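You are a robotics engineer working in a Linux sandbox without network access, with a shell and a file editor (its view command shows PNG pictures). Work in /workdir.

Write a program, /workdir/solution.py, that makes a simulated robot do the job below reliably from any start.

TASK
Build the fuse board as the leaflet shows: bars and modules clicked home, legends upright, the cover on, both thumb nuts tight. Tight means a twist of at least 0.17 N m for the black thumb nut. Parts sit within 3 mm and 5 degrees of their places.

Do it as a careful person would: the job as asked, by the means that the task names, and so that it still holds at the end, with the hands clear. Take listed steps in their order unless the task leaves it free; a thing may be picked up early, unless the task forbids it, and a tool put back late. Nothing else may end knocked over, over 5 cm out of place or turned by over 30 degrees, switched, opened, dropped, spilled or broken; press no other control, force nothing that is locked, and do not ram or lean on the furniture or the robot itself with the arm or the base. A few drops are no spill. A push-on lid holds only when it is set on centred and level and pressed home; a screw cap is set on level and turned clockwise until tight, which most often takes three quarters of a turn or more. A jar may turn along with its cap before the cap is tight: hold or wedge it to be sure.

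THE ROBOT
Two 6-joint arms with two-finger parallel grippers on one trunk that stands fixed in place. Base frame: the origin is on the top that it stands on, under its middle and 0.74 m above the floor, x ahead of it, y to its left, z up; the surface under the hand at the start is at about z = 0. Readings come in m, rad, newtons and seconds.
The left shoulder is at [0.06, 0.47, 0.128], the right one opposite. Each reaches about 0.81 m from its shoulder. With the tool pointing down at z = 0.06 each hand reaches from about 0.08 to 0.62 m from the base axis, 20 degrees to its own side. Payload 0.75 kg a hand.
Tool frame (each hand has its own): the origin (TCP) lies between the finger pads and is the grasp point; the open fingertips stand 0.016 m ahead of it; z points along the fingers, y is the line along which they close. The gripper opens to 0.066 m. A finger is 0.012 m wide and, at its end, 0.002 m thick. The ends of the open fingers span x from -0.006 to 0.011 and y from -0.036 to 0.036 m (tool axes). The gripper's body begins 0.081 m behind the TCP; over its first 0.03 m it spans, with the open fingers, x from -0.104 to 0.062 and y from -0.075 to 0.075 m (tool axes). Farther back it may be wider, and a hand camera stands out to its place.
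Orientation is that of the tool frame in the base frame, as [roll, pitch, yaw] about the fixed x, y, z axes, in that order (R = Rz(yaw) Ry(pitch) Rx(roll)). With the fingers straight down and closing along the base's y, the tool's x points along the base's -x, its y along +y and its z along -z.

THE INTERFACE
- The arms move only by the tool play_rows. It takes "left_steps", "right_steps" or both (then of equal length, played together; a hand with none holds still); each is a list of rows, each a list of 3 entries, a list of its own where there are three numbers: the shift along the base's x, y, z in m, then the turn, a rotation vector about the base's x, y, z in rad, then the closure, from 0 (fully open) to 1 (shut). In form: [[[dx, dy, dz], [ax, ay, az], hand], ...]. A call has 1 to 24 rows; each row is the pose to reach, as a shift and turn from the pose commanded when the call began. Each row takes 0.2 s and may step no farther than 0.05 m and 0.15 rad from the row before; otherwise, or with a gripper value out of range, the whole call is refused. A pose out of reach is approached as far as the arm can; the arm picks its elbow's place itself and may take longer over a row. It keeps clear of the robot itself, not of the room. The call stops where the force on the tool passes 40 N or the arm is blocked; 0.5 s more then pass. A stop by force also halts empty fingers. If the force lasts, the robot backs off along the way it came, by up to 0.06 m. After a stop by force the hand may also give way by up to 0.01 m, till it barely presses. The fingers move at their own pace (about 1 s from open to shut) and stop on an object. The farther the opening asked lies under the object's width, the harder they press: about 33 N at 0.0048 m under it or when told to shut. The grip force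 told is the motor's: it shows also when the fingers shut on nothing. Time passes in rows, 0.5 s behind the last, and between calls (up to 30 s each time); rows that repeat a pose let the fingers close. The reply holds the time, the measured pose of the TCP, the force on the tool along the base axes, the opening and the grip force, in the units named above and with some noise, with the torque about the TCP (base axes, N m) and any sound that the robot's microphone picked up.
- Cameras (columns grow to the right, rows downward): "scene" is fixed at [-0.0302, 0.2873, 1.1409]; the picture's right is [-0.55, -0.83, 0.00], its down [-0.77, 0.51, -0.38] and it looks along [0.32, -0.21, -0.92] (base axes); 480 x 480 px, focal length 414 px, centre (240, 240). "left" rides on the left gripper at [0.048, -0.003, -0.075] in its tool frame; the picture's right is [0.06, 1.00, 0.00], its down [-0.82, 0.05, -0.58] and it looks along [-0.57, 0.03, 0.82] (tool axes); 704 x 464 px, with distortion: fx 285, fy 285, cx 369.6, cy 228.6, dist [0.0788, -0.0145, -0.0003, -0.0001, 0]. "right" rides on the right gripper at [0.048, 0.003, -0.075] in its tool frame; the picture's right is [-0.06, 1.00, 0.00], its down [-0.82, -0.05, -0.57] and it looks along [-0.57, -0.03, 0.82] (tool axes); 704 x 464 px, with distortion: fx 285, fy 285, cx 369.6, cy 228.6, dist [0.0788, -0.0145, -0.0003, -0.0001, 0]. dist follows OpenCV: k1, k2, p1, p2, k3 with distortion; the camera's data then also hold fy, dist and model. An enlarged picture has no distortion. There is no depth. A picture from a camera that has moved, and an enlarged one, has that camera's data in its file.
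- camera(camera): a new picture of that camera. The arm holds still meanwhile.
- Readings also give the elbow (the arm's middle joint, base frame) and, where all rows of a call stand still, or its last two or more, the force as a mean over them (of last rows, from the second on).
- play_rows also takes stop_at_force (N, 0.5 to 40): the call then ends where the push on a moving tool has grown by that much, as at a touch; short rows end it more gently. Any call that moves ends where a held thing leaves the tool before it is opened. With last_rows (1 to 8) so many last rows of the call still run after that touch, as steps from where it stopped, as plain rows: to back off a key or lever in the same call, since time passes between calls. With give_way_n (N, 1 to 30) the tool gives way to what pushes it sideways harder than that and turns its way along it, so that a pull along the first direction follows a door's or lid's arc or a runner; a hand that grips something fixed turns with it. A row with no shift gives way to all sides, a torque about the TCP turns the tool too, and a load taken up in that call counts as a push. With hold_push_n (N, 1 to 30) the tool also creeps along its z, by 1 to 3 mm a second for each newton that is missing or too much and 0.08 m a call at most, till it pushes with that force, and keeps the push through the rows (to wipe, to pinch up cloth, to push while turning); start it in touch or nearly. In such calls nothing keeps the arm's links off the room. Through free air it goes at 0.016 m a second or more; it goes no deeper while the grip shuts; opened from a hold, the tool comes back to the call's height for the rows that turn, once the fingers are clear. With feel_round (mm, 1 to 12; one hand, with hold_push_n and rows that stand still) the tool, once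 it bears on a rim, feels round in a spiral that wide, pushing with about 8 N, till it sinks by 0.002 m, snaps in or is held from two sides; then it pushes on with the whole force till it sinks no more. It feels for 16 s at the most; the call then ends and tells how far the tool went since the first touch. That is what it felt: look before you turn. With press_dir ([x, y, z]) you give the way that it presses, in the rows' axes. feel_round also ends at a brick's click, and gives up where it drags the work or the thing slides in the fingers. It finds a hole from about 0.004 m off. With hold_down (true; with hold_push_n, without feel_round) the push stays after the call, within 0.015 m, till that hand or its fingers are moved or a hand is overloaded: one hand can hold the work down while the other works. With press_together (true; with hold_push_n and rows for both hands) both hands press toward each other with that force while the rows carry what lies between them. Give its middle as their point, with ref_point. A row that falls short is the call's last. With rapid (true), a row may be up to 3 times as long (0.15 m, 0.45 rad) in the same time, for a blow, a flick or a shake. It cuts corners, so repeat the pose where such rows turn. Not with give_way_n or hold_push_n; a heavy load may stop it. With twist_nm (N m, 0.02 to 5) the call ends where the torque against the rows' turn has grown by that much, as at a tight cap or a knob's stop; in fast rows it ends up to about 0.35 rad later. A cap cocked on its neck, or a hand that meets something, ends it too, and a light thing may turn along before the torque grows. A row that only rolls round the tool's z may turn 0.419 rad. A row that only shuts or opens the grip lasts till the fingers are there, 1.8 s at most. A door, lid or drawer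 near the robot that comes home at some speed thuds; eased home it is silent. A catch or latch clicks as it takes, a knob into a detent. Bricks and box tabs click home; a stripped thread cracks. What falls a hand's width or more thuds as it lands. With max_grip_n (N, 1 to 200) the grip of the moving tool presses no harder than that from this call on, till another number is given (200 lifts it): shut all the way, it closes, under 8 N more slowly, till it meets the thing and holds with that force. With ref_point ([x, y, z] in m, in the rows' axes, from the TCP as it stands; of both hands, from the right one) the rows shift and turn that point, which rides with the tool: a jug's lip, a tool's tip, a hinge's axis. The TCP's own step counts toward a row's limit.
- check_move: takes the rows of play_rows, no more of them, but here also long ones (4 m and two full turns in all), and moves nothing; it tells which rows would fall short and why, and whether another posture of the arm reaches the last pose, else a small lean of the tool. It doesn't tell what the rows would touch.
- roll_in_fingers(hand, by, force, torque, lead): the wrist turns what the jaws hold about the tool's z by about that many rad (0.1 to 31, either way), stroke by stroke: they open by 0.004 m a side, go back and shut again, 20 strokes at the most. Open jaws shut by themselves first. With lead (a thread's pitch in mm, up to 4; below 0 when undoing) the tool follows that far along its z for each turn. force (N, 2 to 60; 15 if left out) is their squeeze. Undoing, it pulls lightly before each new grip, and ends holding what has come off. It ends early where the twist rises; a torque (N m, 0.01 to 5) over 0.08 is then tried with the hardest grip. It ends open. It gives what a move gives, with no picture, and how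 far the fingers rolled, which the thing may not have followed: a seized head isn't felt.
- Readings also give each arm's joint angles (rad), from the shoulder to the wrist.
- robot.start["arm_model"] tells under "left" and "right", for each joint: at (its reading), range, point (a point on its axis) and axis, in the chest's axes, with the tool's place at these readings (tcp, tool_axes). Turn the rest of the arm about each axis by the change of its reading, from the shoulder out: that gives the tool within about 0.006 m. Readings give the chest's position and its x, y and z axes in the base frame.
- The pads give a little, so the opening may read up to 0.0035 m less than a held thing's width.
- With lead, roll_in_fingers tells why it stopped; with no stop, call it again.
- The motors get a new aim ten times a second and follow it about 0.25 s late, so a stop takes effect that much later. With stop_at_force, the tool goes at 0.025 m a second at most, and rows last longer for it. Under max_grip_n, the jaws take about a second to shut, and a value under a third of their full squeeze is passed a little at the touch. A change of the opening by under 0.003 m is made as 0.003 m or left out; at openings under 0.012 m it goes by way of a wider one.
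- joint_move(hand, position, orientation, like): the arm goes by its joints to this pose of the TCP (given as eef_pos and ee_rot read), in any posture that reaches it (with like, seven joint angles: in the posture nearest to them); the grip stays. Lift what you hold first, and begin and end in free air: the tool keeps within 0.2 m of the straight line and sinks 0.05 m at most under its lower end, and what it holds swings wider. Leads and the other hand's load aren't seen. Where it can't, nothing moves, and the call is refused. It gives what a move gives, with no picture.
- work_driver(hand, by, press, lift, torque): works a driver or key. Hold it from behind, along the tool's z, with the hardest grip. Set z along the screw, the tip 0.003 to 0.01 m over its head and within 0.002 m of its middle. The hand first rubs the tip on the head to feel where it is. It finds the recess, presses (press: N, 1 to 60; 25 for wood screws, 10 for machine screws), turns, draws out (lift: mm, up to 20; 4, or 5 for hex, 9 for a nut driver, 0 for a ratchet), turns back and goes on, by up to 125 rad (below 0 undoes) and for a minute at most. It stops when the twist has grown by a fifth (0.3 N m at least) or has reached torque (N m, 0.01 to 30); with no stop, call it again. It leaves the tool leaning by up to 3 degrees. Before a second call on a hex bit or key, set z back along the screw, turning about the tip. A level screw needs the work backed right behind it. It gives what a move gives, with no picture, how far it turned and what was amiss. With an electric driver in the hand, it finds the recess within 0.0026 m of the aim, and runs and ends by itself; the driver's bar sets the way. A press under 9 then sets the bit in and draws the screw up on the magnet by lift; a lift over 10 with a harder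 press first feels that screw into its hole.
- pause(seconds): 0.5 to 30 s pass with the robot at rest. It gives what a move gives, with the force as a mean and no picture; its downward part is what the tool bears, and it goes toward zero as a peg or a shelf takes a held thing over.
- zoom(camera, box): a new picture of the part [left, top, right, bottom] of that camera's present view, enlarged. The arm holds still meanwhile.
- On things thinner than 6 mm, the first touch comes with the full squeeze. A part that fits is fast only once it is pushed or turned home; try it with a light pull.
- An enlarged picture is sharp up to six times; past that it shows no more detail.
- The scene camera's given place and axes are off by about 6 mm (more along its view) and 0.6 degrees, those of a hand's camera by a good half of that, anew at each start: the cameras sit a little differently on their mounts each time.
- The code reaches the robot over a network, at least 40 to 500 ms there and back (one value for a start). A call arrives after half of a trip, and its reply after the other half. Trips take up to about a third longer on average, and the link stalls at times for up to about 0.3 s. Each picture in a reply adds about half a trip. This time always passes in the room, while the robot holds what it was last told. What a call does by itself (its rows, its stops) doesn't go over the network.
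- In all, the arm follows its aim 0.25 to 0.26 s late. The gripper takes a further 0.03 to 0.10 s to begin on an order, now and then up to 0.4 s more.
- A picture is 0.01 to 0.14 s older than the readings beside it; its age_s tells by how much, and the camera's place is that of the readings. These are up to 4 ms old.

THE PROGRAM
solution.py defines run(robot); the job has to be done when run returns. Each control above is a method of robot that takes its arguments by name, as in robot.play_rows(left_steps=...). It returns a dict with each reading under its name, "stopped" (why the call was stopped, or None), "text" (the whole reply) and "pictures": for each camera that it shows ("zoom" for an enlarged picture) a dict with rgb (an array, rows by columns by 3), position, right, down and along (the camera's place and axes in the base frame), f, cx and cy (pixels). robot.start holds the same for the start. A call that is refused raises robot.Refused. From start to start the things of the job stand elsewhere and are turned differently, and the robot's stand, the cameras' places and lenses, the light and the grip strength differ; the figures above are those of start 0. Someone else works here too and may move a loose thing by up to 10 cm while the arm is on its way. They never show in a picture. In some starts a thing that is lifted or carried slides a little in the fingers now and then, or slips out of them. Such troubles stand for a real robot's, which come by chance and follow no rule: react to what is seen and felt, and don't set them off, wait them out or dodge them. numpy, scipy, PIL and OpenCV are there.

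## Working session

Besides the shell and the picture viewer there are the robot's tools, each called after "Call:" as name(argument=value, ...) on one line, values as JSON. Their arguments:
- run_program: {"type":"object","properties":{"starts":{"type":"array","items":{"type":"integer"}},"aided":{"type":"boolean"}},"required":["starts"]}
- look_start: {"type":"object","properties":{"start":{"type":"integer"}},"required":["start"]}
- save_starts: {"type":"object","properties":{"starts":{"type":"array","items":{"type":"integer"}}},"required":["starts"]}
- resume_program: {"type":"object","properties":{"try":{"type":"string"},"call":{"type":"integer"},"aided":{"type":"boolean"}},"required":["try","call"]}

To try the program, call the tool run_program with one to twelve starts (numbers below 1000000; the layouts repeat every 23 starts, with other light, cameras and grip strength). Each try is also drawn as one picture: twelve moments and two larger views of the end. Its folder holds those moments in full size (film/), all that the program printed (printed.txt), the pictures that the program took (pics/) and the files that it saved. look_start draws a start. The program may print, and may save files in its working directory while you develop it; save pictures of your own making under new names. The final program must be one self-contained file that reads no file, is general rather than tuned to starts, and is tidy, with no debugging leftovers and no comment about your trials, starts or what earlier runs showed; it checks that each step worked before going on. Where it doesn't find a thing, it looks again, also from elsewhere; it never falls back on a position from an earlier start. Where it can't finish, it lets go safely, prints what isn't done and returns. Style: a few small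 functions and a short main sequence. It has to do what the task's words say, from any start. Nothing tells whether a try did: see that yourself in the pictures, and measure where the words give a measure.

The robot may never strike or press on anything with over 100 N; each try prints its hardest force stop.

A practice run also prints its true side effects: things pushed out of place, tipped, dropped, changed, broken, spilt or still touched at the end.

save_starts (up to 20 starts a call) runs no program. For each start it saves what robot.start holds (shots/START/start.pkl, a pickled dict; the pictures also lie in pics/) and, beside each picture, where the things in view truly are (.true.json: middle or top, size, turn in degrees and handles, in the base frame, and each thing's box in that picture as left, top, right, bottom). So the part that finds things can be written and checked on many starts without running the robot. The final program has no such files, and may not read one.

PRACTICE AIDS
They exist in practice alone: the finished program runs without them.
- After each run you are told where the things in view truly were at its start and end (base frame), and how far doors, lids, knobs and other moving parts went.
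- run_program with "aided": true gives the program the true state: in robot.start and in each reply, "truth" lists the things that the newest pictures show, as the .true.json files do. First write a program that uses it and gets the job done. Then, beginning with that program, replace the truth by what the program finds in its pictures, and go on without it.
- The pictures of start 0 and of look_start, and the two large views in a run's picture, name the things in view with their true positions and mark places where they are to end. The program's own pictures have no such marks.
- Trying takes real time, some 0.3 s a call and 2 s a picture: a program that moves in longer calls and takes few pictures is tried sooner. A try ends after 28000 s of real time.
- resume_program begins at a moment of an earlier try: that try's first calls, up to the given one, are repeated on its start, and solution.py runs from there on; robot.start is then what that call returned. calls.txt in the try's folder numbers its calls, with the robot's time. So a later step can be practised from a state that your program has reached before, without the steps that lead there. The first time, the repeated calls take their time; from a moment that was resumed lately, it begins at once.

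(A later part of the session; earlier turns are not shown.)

```bash
cd /workdir && ls && wc -l src/*.py && cat src/a_head.py src/b_shape.py src/c_models.py
```

```text
boxcams.pkl
boxcams2.pkl
boxcams3.pkl
build.sh
cal9.pkl
cols.pkl
dev1.py
dev2.py
dev3.py
dev4.py
exp.py
explib.py
models0.py
par.pkl
par4.pkl
par5.pkl
parts0.pkl
pics
runs
shots
solution.py
src
start0
t1.py
t10.py
t11.py
t12.py
t13.py
t14.py
t15.py
t16.py
t17.py
t18.py
t2.py
t20.py
t21.py
t22.py
t23.py
t24.py
t25.py
t26.py
t27.py
t28.py
t29.py
t3.py
t30.py
t4.py
t5.py
t6.py
t7.py
t8.py
t9.py
tools.py
v
vis0.py
x_survey.py
   66 src/a_head.py
   78 src/b_shape.py
  114 src/c_models.py
  167 src/d_vision.py
  181 src/e_arm.py
  112 src/f_bench.py
   74 src/g_look.py
  216 src/h_find.py
 1008 total
"""Builds the fuse board: grommets, bars, busbar, modules, cover and thumb nuts.

Every thing has a model of convex pieces whose edges are fitted to the pictures. The box is the
yardstick: the arms and the cameras are calibrated against it, and each part is steered by sight.
"""
import itertools
from functools import lru_cache

import cv2
import numpy as np
from scipy.ndimage import gaussian_filter1d
from scipy.spatial import ConvexHull
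from scipy.spatial.transform import Rotation

MM, DEG = 1e-3, np.pi / 180
X, Y, Z = np.eye(3)


# ---------------------------------------------------------------- poses

def rot(vector):
    return cv2.Rodrigues(np.asarray(vector, float))[0]


def turn_of(T):
    return Rotation.from_matrix(T[..., :3, :3]).as_rotvec()


def pose(p=(0, 0, 0), R=np.eye(3)):
    T = np.eye(4)
    T[:3, :3], T[:3, 3] = R, p
    return T


def inv(T):
    return pose(-T[:3, :3].T @ T[:3, 3], T[:3, :3].T)


def apply(T, points):
    return points @ T[:3, :3].T + T[:3, 3]


def moved(T, step):
    """T shifted by step[:3] and turned about its own origin by step[3:], both in the outer axes."""
    return pose(T[:3, 3] + step[:3], rot(step[3:]) @ T[:3, :3])


def shifted(T, shift):
    return pose(T[:3, 3] + shift, T[:3, :3])


def gap(A, B):
    """The step that moves pose A to pose B."""
    return np.r_[B[:3, 3] - A[:3, 3], turn_of(B[:3, :3] @ A[:3, :3].T)]


def apart(A, B):
    """Distance and angle between two poses."""
    return np.linalg.norm(gap(A, B).reshape(2, 3), axis=1)


def spread(shift_mm, turn_deg, axes=np.eye(3)):
    """Covariance of a pose from its standard deviations along and about the given axes."""
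    A = np.kron(np.eye(2), axes[:3, :3]) * np.r_[np.ones(3) * shift_mm * MM, np.ones(3) * turn_deg * DEG]
    return A @ A.T


# ---------------------------------------------------------------- models

# Colours as logarithms against the box's white: brightness, red over blue, green over both.
TO_TINT = np.array([[1, 1, 1], [3, 0, -3], [-2, 4, -2]]).T / 3
COLOURS = dict(white=(.03, 0, 0), mat=(-.84, -.12, .12), wood=(-.24, .32, .06), black=(-1.26, -.04, -.02),
               shell=(-.3, -.03, .01), blue=(-.72, -1.03, -.09), green=(-.85, -.2, .88), red=(-.65, 1.08, -.63),
               yellow=(-.5, 1.36, .67), purple=(-.68, -.29, -.68), orange=(-.75, 1.13, .02), copper=(-1.1, 1, -.05),
               brass=(-.67, .66, .2), grey=(-.42, -.05, 0), hole=(-1.9, -.04, 0), screw=(-.97, -.02, 0),
               steel=(-.54, -.04, 0), paper=(-.2, .07, 0), unknown=(0, 0, 0))
PAINT, TINTS = {name: k for k, name in enumerate(COLOURS)}, np.array(list(COLOURS.values()))


class Shape:
    """Convex pieces, given as (corners in mm, colour), with points along their edges.

    An edge between faces whose normals agree better than crease shows only as a silhouette.
    """

    def __init__(self, pieces, step=3, crease=.85):
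        self.crease = crease
        self.corners = [np.asarray(c, float) * MM for c, _ in pieces]
        self.paint = np.array([PAINT[colour] for _, colour in pieces])
        planes, edges = [], []
        for k, corners in enumerate(self.corners):
            hull = ConvexHull(corners)
            eq = hull.equations
            planes.append(eq[np.unique(eq.round(5) + 0., axis=0, return_index=True)[1]])
            for (i, m), j in np.ndenumerate(hull.neighbors):
                if j > i and eq[i, :3] @ eq[j, :3] < .9999:
                    ia, ib = np.delete(hull.simplices[i], m)
                    a, b = corners[ia], corners[ib]
                    n = max(1, round(np.linalg.norm(b - a) / step / MM))
                    edges += [[*(a + (b - a) * t), *(b - a) / n, *eq[i, :3], *eq[j, :3], k, ia, ib, t]
                              for t in (np.arange(n) + .5) / n]
        self.planes, self.first = np.vstack(planes), np.cumsum([0] + [len(p) for p in planes[:-1]])
        edges = np.array(edges)
        P, n1, n2 = edges[:, :3], edges[:, 6:9], edges[:, 9:12]
        a, b, c = (self.paint_at(P + n * .1 * MM) for n in (2 * n1 - n2, 2 * n2 - n1, n1 + n2))
        flush = (c < 0) & (np.maximum(a, b) == self.paint[edges[:, 12].astype(int)])
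        self.edges = edges[~flush & (np.minimum(a, b) < 0)]
        every = np.vstack(self.corners)
        self.frame = np.vstack([every, self.edges[:, :3]])
        self.low, self.high = every.min(0), every.max(0)
        self.middle, self.radius = (self.low + self.high) / 2, np.linalg.norm(self.high - self.low) / 2

    def outside(self, points):
        """How far the points lie outside each piece."""
        return np.maximum.reduceat(points @ self.planes[:, :3].T + self.planes[:, 3], self.first, axis=1)

    def paint_at(self, points):
        d = self.outside(points)
        return np.where(d.min(1) < 0, self.paint[d.argmin(1)], -1)

    def cast(self, origin, rays):
        """Distance along each ray to the shape, and the paint that it meets."""
        slope = (self.planes[:, :3] @ rays.T).astype(np.float32) + np.float32(1e-12)
        t = -(self.planes[:, :3] @ origin + self.planes[:, 3]).astype(np.float32)[:, None] / slope
        enter = np.maximum.reduceat(np.where(slope < 0, t, 0), self.first)
        enter[enter >= np.minimum.reduceat(np.where(slope > 0, t, np.inf), self.first)] = np.inf
        return enter.min(0), self.paint[enter.argmin(0)]



@lru_cache(None)
def surface(shape, count):
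    """About so many points spread evenly over the shape: place, normal and paint; and the area of each."""
    hulls = [ConvexHull(corners) for corners in shape.corners]
    faces = np.vstack([hull.points[hull.simplices] for hull in hulls])
    normals = np.vstack([hull.equations[:, :3] for hull in hulls])
    paints = np.repeat(shape.paint, [len(hull.simplices) for hull in hulls])
    areas = np.cumsum(np.linalg.norm(np.cross(faces[:, 1] - faces[:, 0], faces[:, 2] - faces[:, 0]), axis=1) / 2)
    k = np.arange(count) + .5
    face = np.searchsorted(areas, k * areas[-1] / count)
    s, t = np.sqrt(k * .7549 % 1), k * .5698 % 1
    P = np.einsum("kc,kcx->kx", np.c_[1 - s, s * (1 - t), s * t], faces[face])
    bare = np.all([shape.paint_at(P + normals[face] * out * MM) < 0 for out in (.1, 5)], axis=0)
    return P[bare], normals[face][bare], paints[face][bare], areas[-1] / count

def block(x0, x1, y0, y1, z0, z1):
    return np.array(list(itertools.product((x0, x1), (y0, y1), (z0, z1))), float)


def disc(x, y, radius, z0, z1, sides=12):
    turns = np.arange(sides) * 2 * np.pi / sides
    return np.array([[x + radius * np.cos(a), y + radius * np.sin(a), z] for a in turns for z in (z0, z1)])


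def loft(*sections):
    """The corners of a piece with the given level sections, each as x0, x1, y0, y1, z."""
    return np.array([[x, y, z] for x0, x1, y0, y1, z in sections for x in (x0, x1) for y in (y0, y1)], float)


def mirrored(axis, *pieces):
    return [(corners * (1 - flip * axis), colour) for corners, colour in pieces for flip in (0, 2)]


def socket(x, colour):
    walls = mirrored(Y, (loft((-41.5, 41.5, 7.5, 10.5, 3), (-41.5, 41.5, 7.5, 10.5, 6.5), (-41.5, 41.5, 9, 10.5, 8)), colour))
    walls += mirrored(X, (loft((38.5, 41.5, -10.5, 10.5, 3), (38.5, 41.5, -10.5, 10.5, 6.5), (40, 41.5, -10.5, 10.5, 8)), colour))
    return [(corners + [x, 61, 0], colour) for corners, _ in walls]


def box_shape():
    jaws = mirrored(Y, (loft((80, 90.6, 3.6, 6.6, 3), (80, 90.6, 3.6, 6.6, 13.5), (80, 90.6, 5.1, 6.6, 15)), "black"))
    clip = jaws + [(loft((90.6, 94.6, -6.6, 6.6, 3), (90.6, 94.6, -6.6, 6.6, 13.5), (92.1, 94.6, -6.6, 6.6, 15)), "black")]
    half = [(block(132, 135, -92, 92, 3, 29), "white"), (block(43.1, 76.9, 92, 95, 7, 29), "white"),
            (block(103.1, 135, 92, 95, 7, 29), "white"), (disc(112, -70, 5, 3, 60.5), "white"),
            (disc(112, -70, 3, 60.5, 74), "steel"), *((corners - 52 * Y, colour) for corners, colour in clip),
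            (loft((108.5, 118, -16, 16, 15), (108.5, 118, -16, 16, 26), (111, 118, -16, 16, 28)), "black"),
            *mirrored(Y, (block(112.6, 146.5, 95.9, 106.5, 0, 6), "wood"), (block(135.9, 146.5, 72.6, 95.9, 0, 6), "wood"))]
    return Shape([(block(-135, 135, -95, 95, 0, 3), "white"), (block(-135, 135, -95, -92, 3, 29), "white"),
                  (block(-135, 135, 92, 95, 3, 7), "white"), (block(-16.9, 16.9, 92, 95, 7, 29), "white"),
                  (block(-119.6, 119.6, -11.5, 11.5, 3, 13), "steel"),
                  *mirrored(Y, (block(-119.6, 119.6, 11.5, 17.5, 14, 15), "steel")),
                  *mirrored(X, *half), *socket(-58, "blue"), *socket(58, "green")])


def module_shape(colour, ways):
    w, lever = 9 * ways - .25, 9 * ways - 2.6
    pieces = [(block(-w, w, -41, 41, 6, 50), "shell"), (block(-w, w, -22.5, 22.5, 50, 68), colour),
              *mirrored(Y, (loft((1.5 - w, w - 1.5, 19.5, 41, 0), (-w, w, 18, 41, 1.5), (-w, w, 18, 41, 6)), "shell"))]
    if colour != "grey":
        pieces += [(block(-lever, lever, -14, -7, 68, 76), "shell" if colour == "black" else "black")]
        pieces += [(disc(x, y, 3.5, 50, 50.2, 8), "screw") for x in ((0,), (-9, 9))[ways - 1] for y in (-32, 32)]
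    return Shape(pieces)


def bar_shape(colour):
    return Shape([(loft((-37, 37, -6, 6, 0), (-38, 38, -7, 7, 1), (-38, 38, -7, 7, 16)), colour),
                  (block(-34, 34, -4.2, 4.2, 16, 24), "brass")])


@lru_cache(None)
def fingers(opening, grow):
    """Both fingers in the tool frame, this many mm apart and larger by a margin that grows away from the tips."""
    def piece(more, *sections):
        return loft(*((x0 - more, x1 + more, y0, y1 + more, z) for x0, x1, y0, y1, z in sections)) + opening / 2 * Y
    return Shape(mirrored(Y, (piece(grow, (-1, 9.3, 0, 1.3, 16 + grow / 2), (-9.7, 15, 2, 15.4, -14)), "black"),
                          (piece(2 * grow, (-9.7, 15, 2, 15.4, -14), (-22, 21, 4, 27, -40)), "black"),
                          (piece(3 * grow, (-24, 26, 4, 27, -40), (-28, 30, 5, 30, -54), (-22, 22, 5, 30, -80)), "black")))


FINGERTIPS = Shape([(corners / MM, "black") for corners in fingers(66, 0).corners[:2]], 1, crease=-1)
PALM = Shape([(corners, "black") for corners in (block(-28, 28, -83, 83, -114, -72), block(-49, 40, -28, 28, -146, -74),
                                                 block(20, 70, -19, 19, -104, -64), block(-112, -45, -32, 32, -150, -86),
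                                                 block(-45, 45, -45, 45, -237, -135))], 10)
ARM_LINKS = Shape([(block(-35, 95, -45, 45, 0, 335), "black")], 25), Shape([(block(0, 330, -40, 40, -35, 35), "black")], 25)
BOX = box_shape()
MAT = Shape([(block(-450, 450, -120, 210, -9, -.3), "wood"), (block(-444, 444, -114, 204, -.3, 0), "mat")], 10)
TABLE = Shape([(block(-900, 700, -400, 500, -30, -9), "wood")], 500)
LEAFLET = Shape([(loft((-212, 212, 220, 400, -9), (-212, 212, 358, 364, 256)), "paper")], 500)
TRUNK = Shape([(disc(0, 0, 52, 0, 70), "black"), (disc(0, 0, 30, 0, 900), "black"),
               *mirrored(Y, (disc(60, 470, 105, 0, 40), "black"), (disc(60, 470, 65, 0, 170), "black"))], 500)
GROMMET = Shape([*mirrored(Y, (loft((-17, 17, 3, 6, 0), (-17, 17, 2, 6, 2), (-17, 17, 2, 6, 25)), "black")),
                 (block(-12.5, 12.5, -2, 2, 4, 24.5), "hole"), (block(-12.5, 12.5, -2, 2, 24.5, 25), "black")], 2)
BUSBAR = Shape([(block(-90, 90, -3, 3, 0, 24), "orange"),
                *((block(x - 2.8, x + 2.8, 3, 22, 0, 1.5), "copper") for x in range(-72, 73, 18))])
COVER = Shape([*mirrored(Y, (block(-135, 135, 92, 95, 0, 32), "white"), (block(-135, 135, 23, 95, 32, 35), "white"),
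                         (block(-112, 112, 23, 26, 35, 47.5), "white")),
               *mirrored(X, (block(132, 135, -92, 92, 0, 32), "white"), (block(109, 135, -23, 23, 32, 35), "white"),
                         (block(109, 112, -23, 23, 35, 47.5), "white"), (disc(112, -70, 4.2, 35, 35.2), "hole"))])
NUT = Shape([(disc(0, 0, 12.6, 4, 16), "black"), (disc(0, 0, 8, 0, 4), "black"), (disc(0, 0, 3.3, 16, 16.2), "hole")], 2)


UPRIGHT, ON_X, ON_Y, UPSIDE_DOWN = ([rot(axis * a * DEG) for a in angles] for axis, angles in
                                    ((X, [0]), (Y, [90, -90]), (X, [90, -90]), (X, [180])))


class Kind:
    """A kind of part: its model, its telling colour, the ways it likes to rest and its seats in the box (in mm)."""

    def __init__(self, name, shape, colour, rests, seats, twofold=False):
        self.name, self.shape, self.key, self.rests, self.twofold = name, shape, PAINT[colour], rests, twofold
        self.seats = [pose(np.array(seat) * MM) for seat in seats]


def module(name, ways, *places):
    colour = name.split()[0].replace("white", "shell")
    return Kind(name, module_shape(colour, ways), colour, UPRIGHT + ON_X, [(x, 0, 9) for x in places], colour == "grey")


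BOX_KIND = Kind("box", BOX, "white", UPRIGHT, [])
KINDS = [Kind("grommet", GROMMET, "black", UPRIGHT + ON_Y[:1], [(x, 93.5, 3) for x in (-90, -30, 30, 90)], True),
         Kind("blue neutral bar", bar_shape("blue"), "blue", UPRIGHT + ON_Y[:1], [(-58, 61, 3)], True),
         Kind("green earth bar", bar_shape("green"), "green", UPRIGHT + ON_Y[:1], [(58, 61, 3)], True),
         Kind("busbar", BUSBAR, "orange", UPRIGHT + ON_Y, [(0, -52, 3)]),
         module("red main switch", 2, -90), module("white trip switch", 2, -54), module("black breaker", 1, -27),
         module("purple breaker", 1, -9, 9), module("yellow breaker", 1, 27), module("blue breaker", 1, 45, 63),
         module("green breaker", 1, 81), module("grey blank", 1, 99),
         Kind("cover", COVER, "white", UPRIGHT, [(0, 0, 29)]),
         Kind("thumb nut", NUT, "black", UPRIGHT, [(-112, -70, 64), (112, -70, 64)], True)]
```

```bash
cd /workdir && cat src/d_vision.py src/e_arm.py
```

```text
# ---------------------------------------------------------------- vision

class View:
    """A picture without distortion, with the pose T of its camera."""

    def __init__(self, picture):
        rgb, self.f = picture["rgb"], picture["f"]
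        self.centre = np.array([picture["cx"], picture["cy"]]) - .5
        self.free = np.ones(rgb.shape[:2], np.uint8)
        if "dist" in picture:
            K = np.array([[self.f, 0, self.centre[0]], [0, self.f, self.centre[1]], [0, 0, 1]])
            maps = cv2.initUndistortRectifyMap(K, np.array(picture["dist"]), None, K, rgb.shape[1::-1], cv2.CV_32FC1)
            rgb = cv2.remap(rgb, *maps, cv2.INTER_CUBIC, borderMode=cv2.BORDER_REPLICATE)
            self.free = cv2.remap(self.free, *maps, cv2.INTER_NEAREST)
        self.free[:2] = self.free[-2:] = self.free[:, :2] = self.free[:, -2:] = 0
        self.rgb, self.image = rgb, cv2.GaussianBlur(rgb.astype(np.float32), (0, 0), .7) + 14
        axes = np.array([picture["right"], picture["down"], picture["along"]]).T
        self.T = pose(picture["position"], Rotation.from_matrix(axes).as_matrix())

    def pixels(self, in_camera):
        return in_camera[..., :2] / np.maximum(in_camera[..., 2:], 1e-3) * self.f + self.centre

    def project(self, points):
        return self.pixels(apply(inv(self.T), points))

    def rays(self, uv):
        rays = np.c_[(uv - self.centre) / self.f, np.ones(len(uv))] @ self.T[:3, :3].T
        return rays / np.linalg.norm(rays, axis=1, keepdims=True)

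    def sees(self, uv):
        u, v = np.clip(uv.round(), 0, np.array(self.free.shape[::-1]) - 1).astype(int).T
        return self.free[v, u].T > 0

    def colours(self, uv):
        uv = uv.astype(np.float32)
        return cv2.remap(self.image, uv[..., 0], uv[..., 1], cv2.INTER_LINEAR, borderMode=cv2.BORDER_REPLICATE)

    def hide(self, hulls):
        """Masks the convex hulls of these sets of points, given in the camera's frame."""
        for points in hulls:
            ahead, behind = points[points[:, 2] > 3 * MM], points[points[:, 2] <= 3 * MM]
            cuts = [a + (b - a) * (a[2] - 3 * MM) / (a[2] - b[2]) for a in ahead for b in behind]
            if len(ahead):
                corners = self.pixels(np.vstack([ahead, *cuts])).clip(-3e4, 3e4)
                cv2.fillConvexPoly(self.free, cv2.convexHull(corners.astype(np.int32)), 0)


def cast(origin, rays, things):
    """Distance, paint and index of what each ray meets first among things, a list of (shape, pose)."""
    far, paint, index = np.full(len(rays), np.inf), np.full(len(rays), PAINT["unknown"]), np.full(len(rays), -1)
    for k, (shape, T) in enumerate(things):
        to = apply(T, shape.middle) - origin
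        near = np.flatnonzero(to @ to - np.maximum(rays @ to, 0) ** 2 < shape.radius ** 2)
        if len(near):
            t, p = shape.cast(apply(inv(T), origin), rays[near] @ T[:3, :3])
            first = t < far[near]
            far[near[first]], paint[near[first]], index[near[first]] = t[first], p[first], k
    return far, paint, index


def outline(view, things, others, most=700):
    """The edge points of things that the view shows: place, pixel, normal, length and the expected contrast."""
    eye, rows = view.T[:3, 3], []
    for shape, T in things:
        P, t, n1, n2 = apply(T, shape.edges[:, :3]), *(shape.edges[:, k:k + 3] @ T[:3, :3].T for k in (3, 6, 9))
        front1, front2 = ((P - eye) * n1).sum(1) < 0, ((P - eye) * n2).sum(1) < 0
        shown = np.where((n1 * n2).sum(1) > shape.crease, front1 != front2, front1 | front2)
        shown &= ((P - eye) @ view.T[:3, 2] > .02) & view.sees(view.project(P))
        rows.append(np.c_[P, t, np.arange(len(P))][shown])
    rows = np.vstack(rows)
    stride = max(1, len(rows) / most)
    P, t, ids = np.split(rows[np.arange(0, len(rows) - .5, stride).astype(int)], [3, 6], axis=1)
    uv = view.project(P)
    along = view.project(P + t / 2) - view.project(P - t / 2)
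    length = np.linalg.norm(along, axis=1) + 1e-9
    normal = along[:, ::-1] * [-1, 1] / length[:, None]
    far, paint, _ = cast(eye, view.rays(np.vstack([uv, uv - 1.5 * normal, uv + 1.5 * normal])), things + others)
    keep = far[:len(P)] > np.linalg.norm(P - eye, axis=1) - .6 * MM
    _, before, after = paint.reshape(3, -1)
    contrast = TINTS[after] - TINTS[before]
    contrast[np.maximum(before, after) >= PAINT["steel"]] = 0
    return [a[keep] for a in (P, uv, normal, length, contrast, length * stride, ids[:, 0].astype(int))]


def edge_peaks(view, uv, normal, length, contrast, reach):
    """Strength and offset of the fitting edges met along each normal, in cells of half a pixel."""
    offsets = np.arange(-2 * reach - 2, 2 * reach + 3) / 2
    along = normal[:, ::-1] * [1, -1] * np.minimum(length, 12)[:, None]
    line = uv[:, None] + normal[:, None] * offsets[:, None]
    profile = sum(view.colours(line + a * along[:, None]) for a in (-.33, 0, .33))
    level = gaussian_filter1d(profile, 8, axis=1)[:, 1:-1]
    change = (profile[:, 2:] - profile[:, :-2]) / level @ TO_TINT
    size, expected = np.linalg.norm(change, axis=2), np.linalg.norm(contrast, axis=1, keepdims=True)
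    agree = np.einsum("nkc,nc->nk", change, contrast) / (size * expected + 1e-9)
    sure = np.clip(expected / .2 - 1, 0, 1)
    strength = size ** 2 / (size ** 2 + (.035 + .05 * expected) ** 2) * (sure * agree.clip(0) ** 3 + (1 - sure) * .5)
    rise = np.linalg.norm(profile[:, 2:] - profile[:, :-2], axis=2)
    a, b, c = rise[:, :-2], rise[:, 1:-1], rise[:, 2:]
    peaks = strength[:, 1:-1] * ((b >= a) & (b > c)) * view.sees(line[:, 2:-2])
    return peaks, offsets[2:-2] + np.clip((a - c) / np.minimum(a - 2 * b + c, -1e-6), -1, 1) / 4, .5 + sure[:, 0] / 2


def gather(views, things, others, pivot, cov):
    """Edge evidence for things in all views, and how each edge point moves as the things move about the pivot."""
    found = [(view, *outline(view, things, others)) for view in views]
    found = [f for f in found if len(f[1])]
    if not found:
        return None
    J = []
    for view, P, uv, normal, *_ in found:
        C = apply(inv(view.T), P)
        g = np.c_[normal, -(normal * C[:, :2]).sum(1) / C[:, 2]] * view.f / C[:, 2:] @ view.T[:3, :3].T
        J.append(np.c_[g, np.cross(P - pivot, g)])
    J = np.vstack(J)
    scatter = np.percentile(np.sqrt(((J @ cov) * J).sum(1)), 80)
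    reach = int(np.clip(2.5 * scatter + 4, 4, 60))
    peaks, offsets, trust = map(np.concatenate, zip(*(edge_peaks(f[0], *f[2:6], reach) for f in found)))
    weight = np.concatenate([np.minimum(f[6], 20) for f in found]) * trust / 20
    return J, peaks, offsets, weight, scatter


def best_step(J, peaks, offsets, weight, scatter, doubt, mean, cov):
    """The step that lays the edge points on the picture's edges: many guesses, sharpened and thinned out in turn."""
    prior, rows, middle = np.linalg.inv(cov), np.arange(len(J)), peaks.shape[1] // 2
    guesses = np.random.default_rng(0).normal(size=(int(min(40 * scatter ** 2, 3000)), 6)) @ np.linalg.cholesky(doubt).T
    steps, pairs = np.vstack([np.zeros(6), guesses]), (J[:, :, None] * J[:, None]).reshape(-1, 36)
    for blur, keep in ((4, 100), (2.5, 40), (1.5, 16), (.9, 6), (.6, 3)):
        if blur > max(scatter, .9):
            continue
        near, pull = (gaussian_filter1d(a, 2 * blur, axis=1, mode="constant") * 5 * blur for a in (peaks, peaks * offsets))
        near[:, 0] = near[:, -1] = 0
        for k in range(6):
            cells = np.clip(np.rint(2 * steps @ J.T) + middle, 0, 2 * middle).astype(int)
            support = near[rows, cells]
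            w = weight * support / (support + .3)
            score = np.log1p(support / .3) @ weight - ((steps - mean) @ prior * (steps - mean)).sum(1) / 2
            order = np.argsort(-score)[:keep]
            steps, cells, support, w, score = (a[order] for a in (steps, cells, support, w, score))
            information = (w @ pairs).reshape(-1, 6, 6) / (.6 * blur) ** 2 + prior
            if k < 5:
                aim = (w * pull[rows, cells] / (support + 1e-6)) @ J / (.6 * blur) ** 2 + prior @ mean
                steps = np.linalg.solve(information, aim[..., None])[..., 0]
    return steps[0], np.linalg.inv(information[0]), w[0].sum() / weight.sum()


def fit(views, things, others, T, cov, rounds=3):
    """Moves frame T, and the things with it, onto the views' edges. Gives its pose, covariance and the share matched."""
    now, doubt, share = T, cov, 0
    for k in range(rounds):
        doubt = 4 * doubt + cov / 30 ** k if k else cov
        evidence = gather(views, [(s, now @ inv(T) @ P) for s, P in things], others, now[:3, 3], doubt)
        if evidence is None:
            return T, cov, 0
        step, doubt, share = best_step(*evidence, doubt, gap(now, T), cov)
        now = moved(now, step)
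    return now, doubt, share


def place_camera(views, things, others, frame, cov):
    """Corrects the pose of views taken from one spot; cov is the doubt in a frame that rides with the camera."""
    found, doubt, share = fit(views, things, others, frame, cov)
    back = frame @ inv(found)
    for view in views:
        view.T = back @ view.T
    return back @ frame, doubt, share



# ---------------------------------------------------------------- arms

UPPER_ARM, FOREARM, HAND, REACH = np.array([.05955, 0, .3]), .3, .1997, .59
LOWEST, HIGHEST = np.array([-2, -1.7, .15, -2.95, .3, -2.98]), np.array([2, 1.17, 3, 2.95, 2.12, 2.98])
STIFFNESS = np.array([300, 300, 300, 100, 100, 100])
ENCODER_STEP = 1.53e-3
ARM_ERRORS = np.r_[[.035] * 6, .002, .002, [2 * MM] * 3, [.5 * DEG] * 3, .03, .03, .004, .06, [.6 * MM] * 3, [.15 * DEG] * 3]


class Setback(Exception):
    """Something did not go as planned; the step can be tried anew."""


def links(q):
    """Poses of the upper arm, the forearm and the tool, from the shoulder."""
    upper = rot(Z * q[0]) @ rot(Y * q[1])
    fore = upper @ rot(Y * (q[2] - np.pi / 2))
    tool = fore @ rot(X * q[3]) @ rot(Y * q[4]) @ rot(X * q[5]) @ rot(Y * np.pi / 2)
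    elbow = upper @ UPPER_ARM
    return pose(R=upper), pose(elbow, fore), pose(elbow + FOREARM * fore[:, 0] + HAND * tool[:, 2], tool)


def joints_for(T):
    """Joint angles for a tool pose given from the shoulder, and how far out the wrist is."""
    wrist, upper = T[:3, 3] - HAND * T[:3, 2], np.linalg.norm(UPPER_ARM)
    out, span = np.hypot(*wrist[:2]), np.linalg.norm(wrist)
    swing = np.arctan2(wrist[1], wrist[0])
    rise = np.arctan2(wrist[2], out) + np.arccos(min(1, (upper ** 2 + span ** 2 - FOREARM ** 2) / (2 * upper * span)))
    lift = np.arctan2(UPPER_ARM[2], UPPER_ARM[0]) - rise
    dip = np.arctan2(upper * np.sin(rise) - wrist[2], out - upper * np.cos(rise))
    W = (rot(Z * swing) @ rot(Y * dip)).T @ T[:3, :3] @ rot(-Y * np.pi / 2)
    return np.array([swing, lift, dip - lift + np.pi / 2, np.arctan2(W[1, 0], -W[2, 0]),
                     np.arccos(np.clip(W[0, 0], -1, 1)), np.arctan2(W[0, 1], W[0, 2])]), span


def slope(function, x):
    """How the pose function(x) moves with each entry of x."""
    return np.array([gap(function(x), function(x + d)) for d in 1e-4 * np.eye(len(x))]).T / 1e-4


def weight_torque(q):
    """The torques that carry the arm's own weight."""
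    dip = q[1] + q[2] - np.pi / 2
    s4, c4, s5, c5 = np.sin(q[3]), np.cos(q[3]), np.sin(q[4]), np.cos(q[4])
    elbow = -3.9 * np.cos(dip) - .7 * (np.cos(dip) * c5 - np.sin(dip) * c4 * s5)
    shoulder = elbow - 22.3 * (rot(Y * q[1]) @ UPPER_ARM)[0]
    return np.array([0, shoulder, elbow, .7 * np.cos(dip) * s4 * s5, .7 * (np.sin(dip) * s5 - np.cos(dip) * c4 * c5), 0])


def lead(q, way):
    """By how much the command must lie ahead of joints that move this way, against sag and friction."""
    load = weight_torque(q)
    friction = np.array([2.5, 1.2 + 1.96 * abs(load[1]), 10.4, 4.5, 4.5, 4.5])
    return (load * [0, 2.2, 2.45, 20, 20, 0] + way * friction) * 1e-3


class Arm:
    """One arm: its readings, its commands and what is known of its errors."""

    def __init__(self, robot, side):
        self.robot, self.side = robot, side
        self.signs = np.array([-1, 1, 1, -1, 1, -1]) if side == "left" else np.ones(6)
        self.shoulder = pose([.06, .47 if side == "left" else -.47, .128])
        self.error, self.doubt = np.zeros(len(ARM_ERRORS)), np.diag(ARM_ERRORS ** 2)
        self.read(robot.start)
        self.aim, self.synced, self.way, self.bias = self.q, False, np.ones(6, int), np.zeros((3, 6))
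        self.closure, self.held, self.grip, self.last_seen = 0., None, None, self.tool()
        self.mount = inv(self.told(self.q)) @ View(robot.start["pictures"][side]).T

    def read(self, reply):
        self.q = np.delete(reply[self.side + "_joint angles"], 2) * self.signs
        self.opening, self.force = reply[self.side + "_grip_width"], np.array(reply[self.side + "_contact_force"])
        self.reply = reply

    def told(self, q):
        return self.shoulder @ links(q)[2]

    def frames(self, q, error):
        """True poses of the base and of the tool on its flange, and the true joints' offsets."""
        in_hand = error[8:14] + error[18:]
        base = pose(error[14:17], rot(Z * error[17]))
        return base, pose(in_hand[:3], rot(in_hand[3:])), error[:6] + np.r_[0, error[6:8], 0, 0, 0] * weight_torque(q)

    def tool(self, q=None, error=None):
        """Where the tool truly is at these joint readings."""
        q = self.q if q is None else q
        base, in_hand, offsets = self.frames(q, self.error if error is None else error)
        return base @ self.told(q + offsets) @ in_hand

    def solve(self, T):
        """The joint readings that put the tool at T, or None."""
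        base, in_hand, _ = self.frames(self.q, self.error)
        q, span = joints_for(inv(base @ self.shoulder) @ T @ inv(in_hand))
        q = q - self.frames(q, self.error)[2]
        return q if span < REACH and (q > LOWEST).all() and (q < HIGHEST).all() else None

    def expect(self):
        """Doubt in the tool's pose; what was learnt at the last look fades with the way gone since."""
        fade = np.ones(len(self.error))
        fade[18:] = .7 * np.exp(-apart(self.last_seen, self.tool()) @ [10, 3])
        self.error, self.last_seen = self.error * fade, self.tool()
        self.doubt = self.doubt * np.outer(fade, fade) + np.diag((1 - fade ** 2) * ARM_ERRORS ** 2)
        J = slope(lambda error: self.tool(error=error), self.error)
        return J @ self.doubt @ J.T

    def learn(self, T, doubt):
        """Takes in that the tool was seen to be at T."""
        for _ in range(2):
            J = slope(lambda error: self.tool(error=error), self.error)
            expected = J @ self.doubt @ J.T
            gain = self.doubt @ J.T @ np.linalg.inv(expected)
            self.error = self.error + gain @ gap(self.tool(), T)
        self.doubt = self.doubt + gain @ (doubt - expected) @ gain.T

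    def call(self, control, **arguments):
        self.read(getattr(self.robot, control)(**arguments))
        if self.reply["stopped"]:
            self.synced = False
            self.aim = self.q + lead(self.q, 0)
        return self.reply

    def play(self, aims, **options):
        """Commands these joint angles, one a row; longer steps are split. Gives the sounds heard."""
        rows, heard = [], ""
        for a, b in zip([self.aim, *aims], aims):
            n = int(max(apart(self.told(a), self.told(b)) / [.046, .138])) + 1
            rows += [a + (b - a) * (k + 1) / n for k in range(n)]
        for some in np.array_split(rows, -(-len(rows) // 21)):
            steps = [gap(self.told(self.aim), self.told(q)) for q in some]
            self.aim = some[-1]
            rows = {self.side + "_steps": [[s[:3].tolist(), s[3:].tolist(), self.closure] for s in steps]}
            heard += str(self.call("play_rows", **rows, **options).get("sound", ""))
            if self.reply["stopped"]:
                break
        return heard

    def follow(self, path, **options):
        """Goes through these joint readings, leading each joint by its sag and friction."""
        aims, last, moved_joints = [self.aim], self.q, np.zeros(6, bool)
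        for q in path:
            moving = abs(q - last) > .6 * ENCODER_STEP
            self.way = np.where(moving, np.sign(q - last), self.way).astype(int)
            aims.append(np.where(moving, q + lead(q, self.way) + self.bias[self.way, range(6)], aims[-1]))
            last, moved_joints = np.where(moving, q, last), moved_joints | moving
        return self.play(aims[1:], **options), moved_joints

    def move(self, path, settle=0):
        """Follows a path through free air and learns the joints' friction from where they come to rest."""
        for _ in range(settle + 1):
            moved_joints = self.follow(path)[1]
            if self.reply["stopped"]:
                raise Setback(f"{self.side} arm stopped: {self.reply['stopped']}")
            cells = self.way[moved_joints], np.flatnonzero(moved_joints)
            self.bias[cells] = (self.aim - self.q - lead(self.q, self.way)).clip(-.02, .02)[moved_joints]
            path = path[-1:]
            if abs(self.q - path[0]).max() < 1.2 * ENCODER_STEP:
                break

    def line(self, T, step=.01):
        """Joint readings along the straight way to the tool pose T."""
        here = self.tool()
        n = int(max(apart(here, T) / [step, 5 * step])) + 1
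        path = [self.solve(moved(here, gap(here, T) * (k + 1) / n)) for k in range(n)]
        if any(q is None for q in path):
            raise Setback(f"{self.side} arm cannot go straight there")
        return path

    def sync(self):
        """Gives the arm a known command again."""
        if not self.synced:
            aim = self.q + lead(self.q, 0)
            T = self.told(aim)
            self.call("joint_move", hand=self.side, position=T[:3, 3].tolist(),
                      orientation=Rotation.from_matrix(T[:3, :3]).as_euler("xyz").tolist())
            self.aim, self.synced = aim, True

    def open_to(self, opening, **options):
        self.closure = float(np.clip(1 - opening / .066, 0, 1))
        self.play([self.aim], **options)
```

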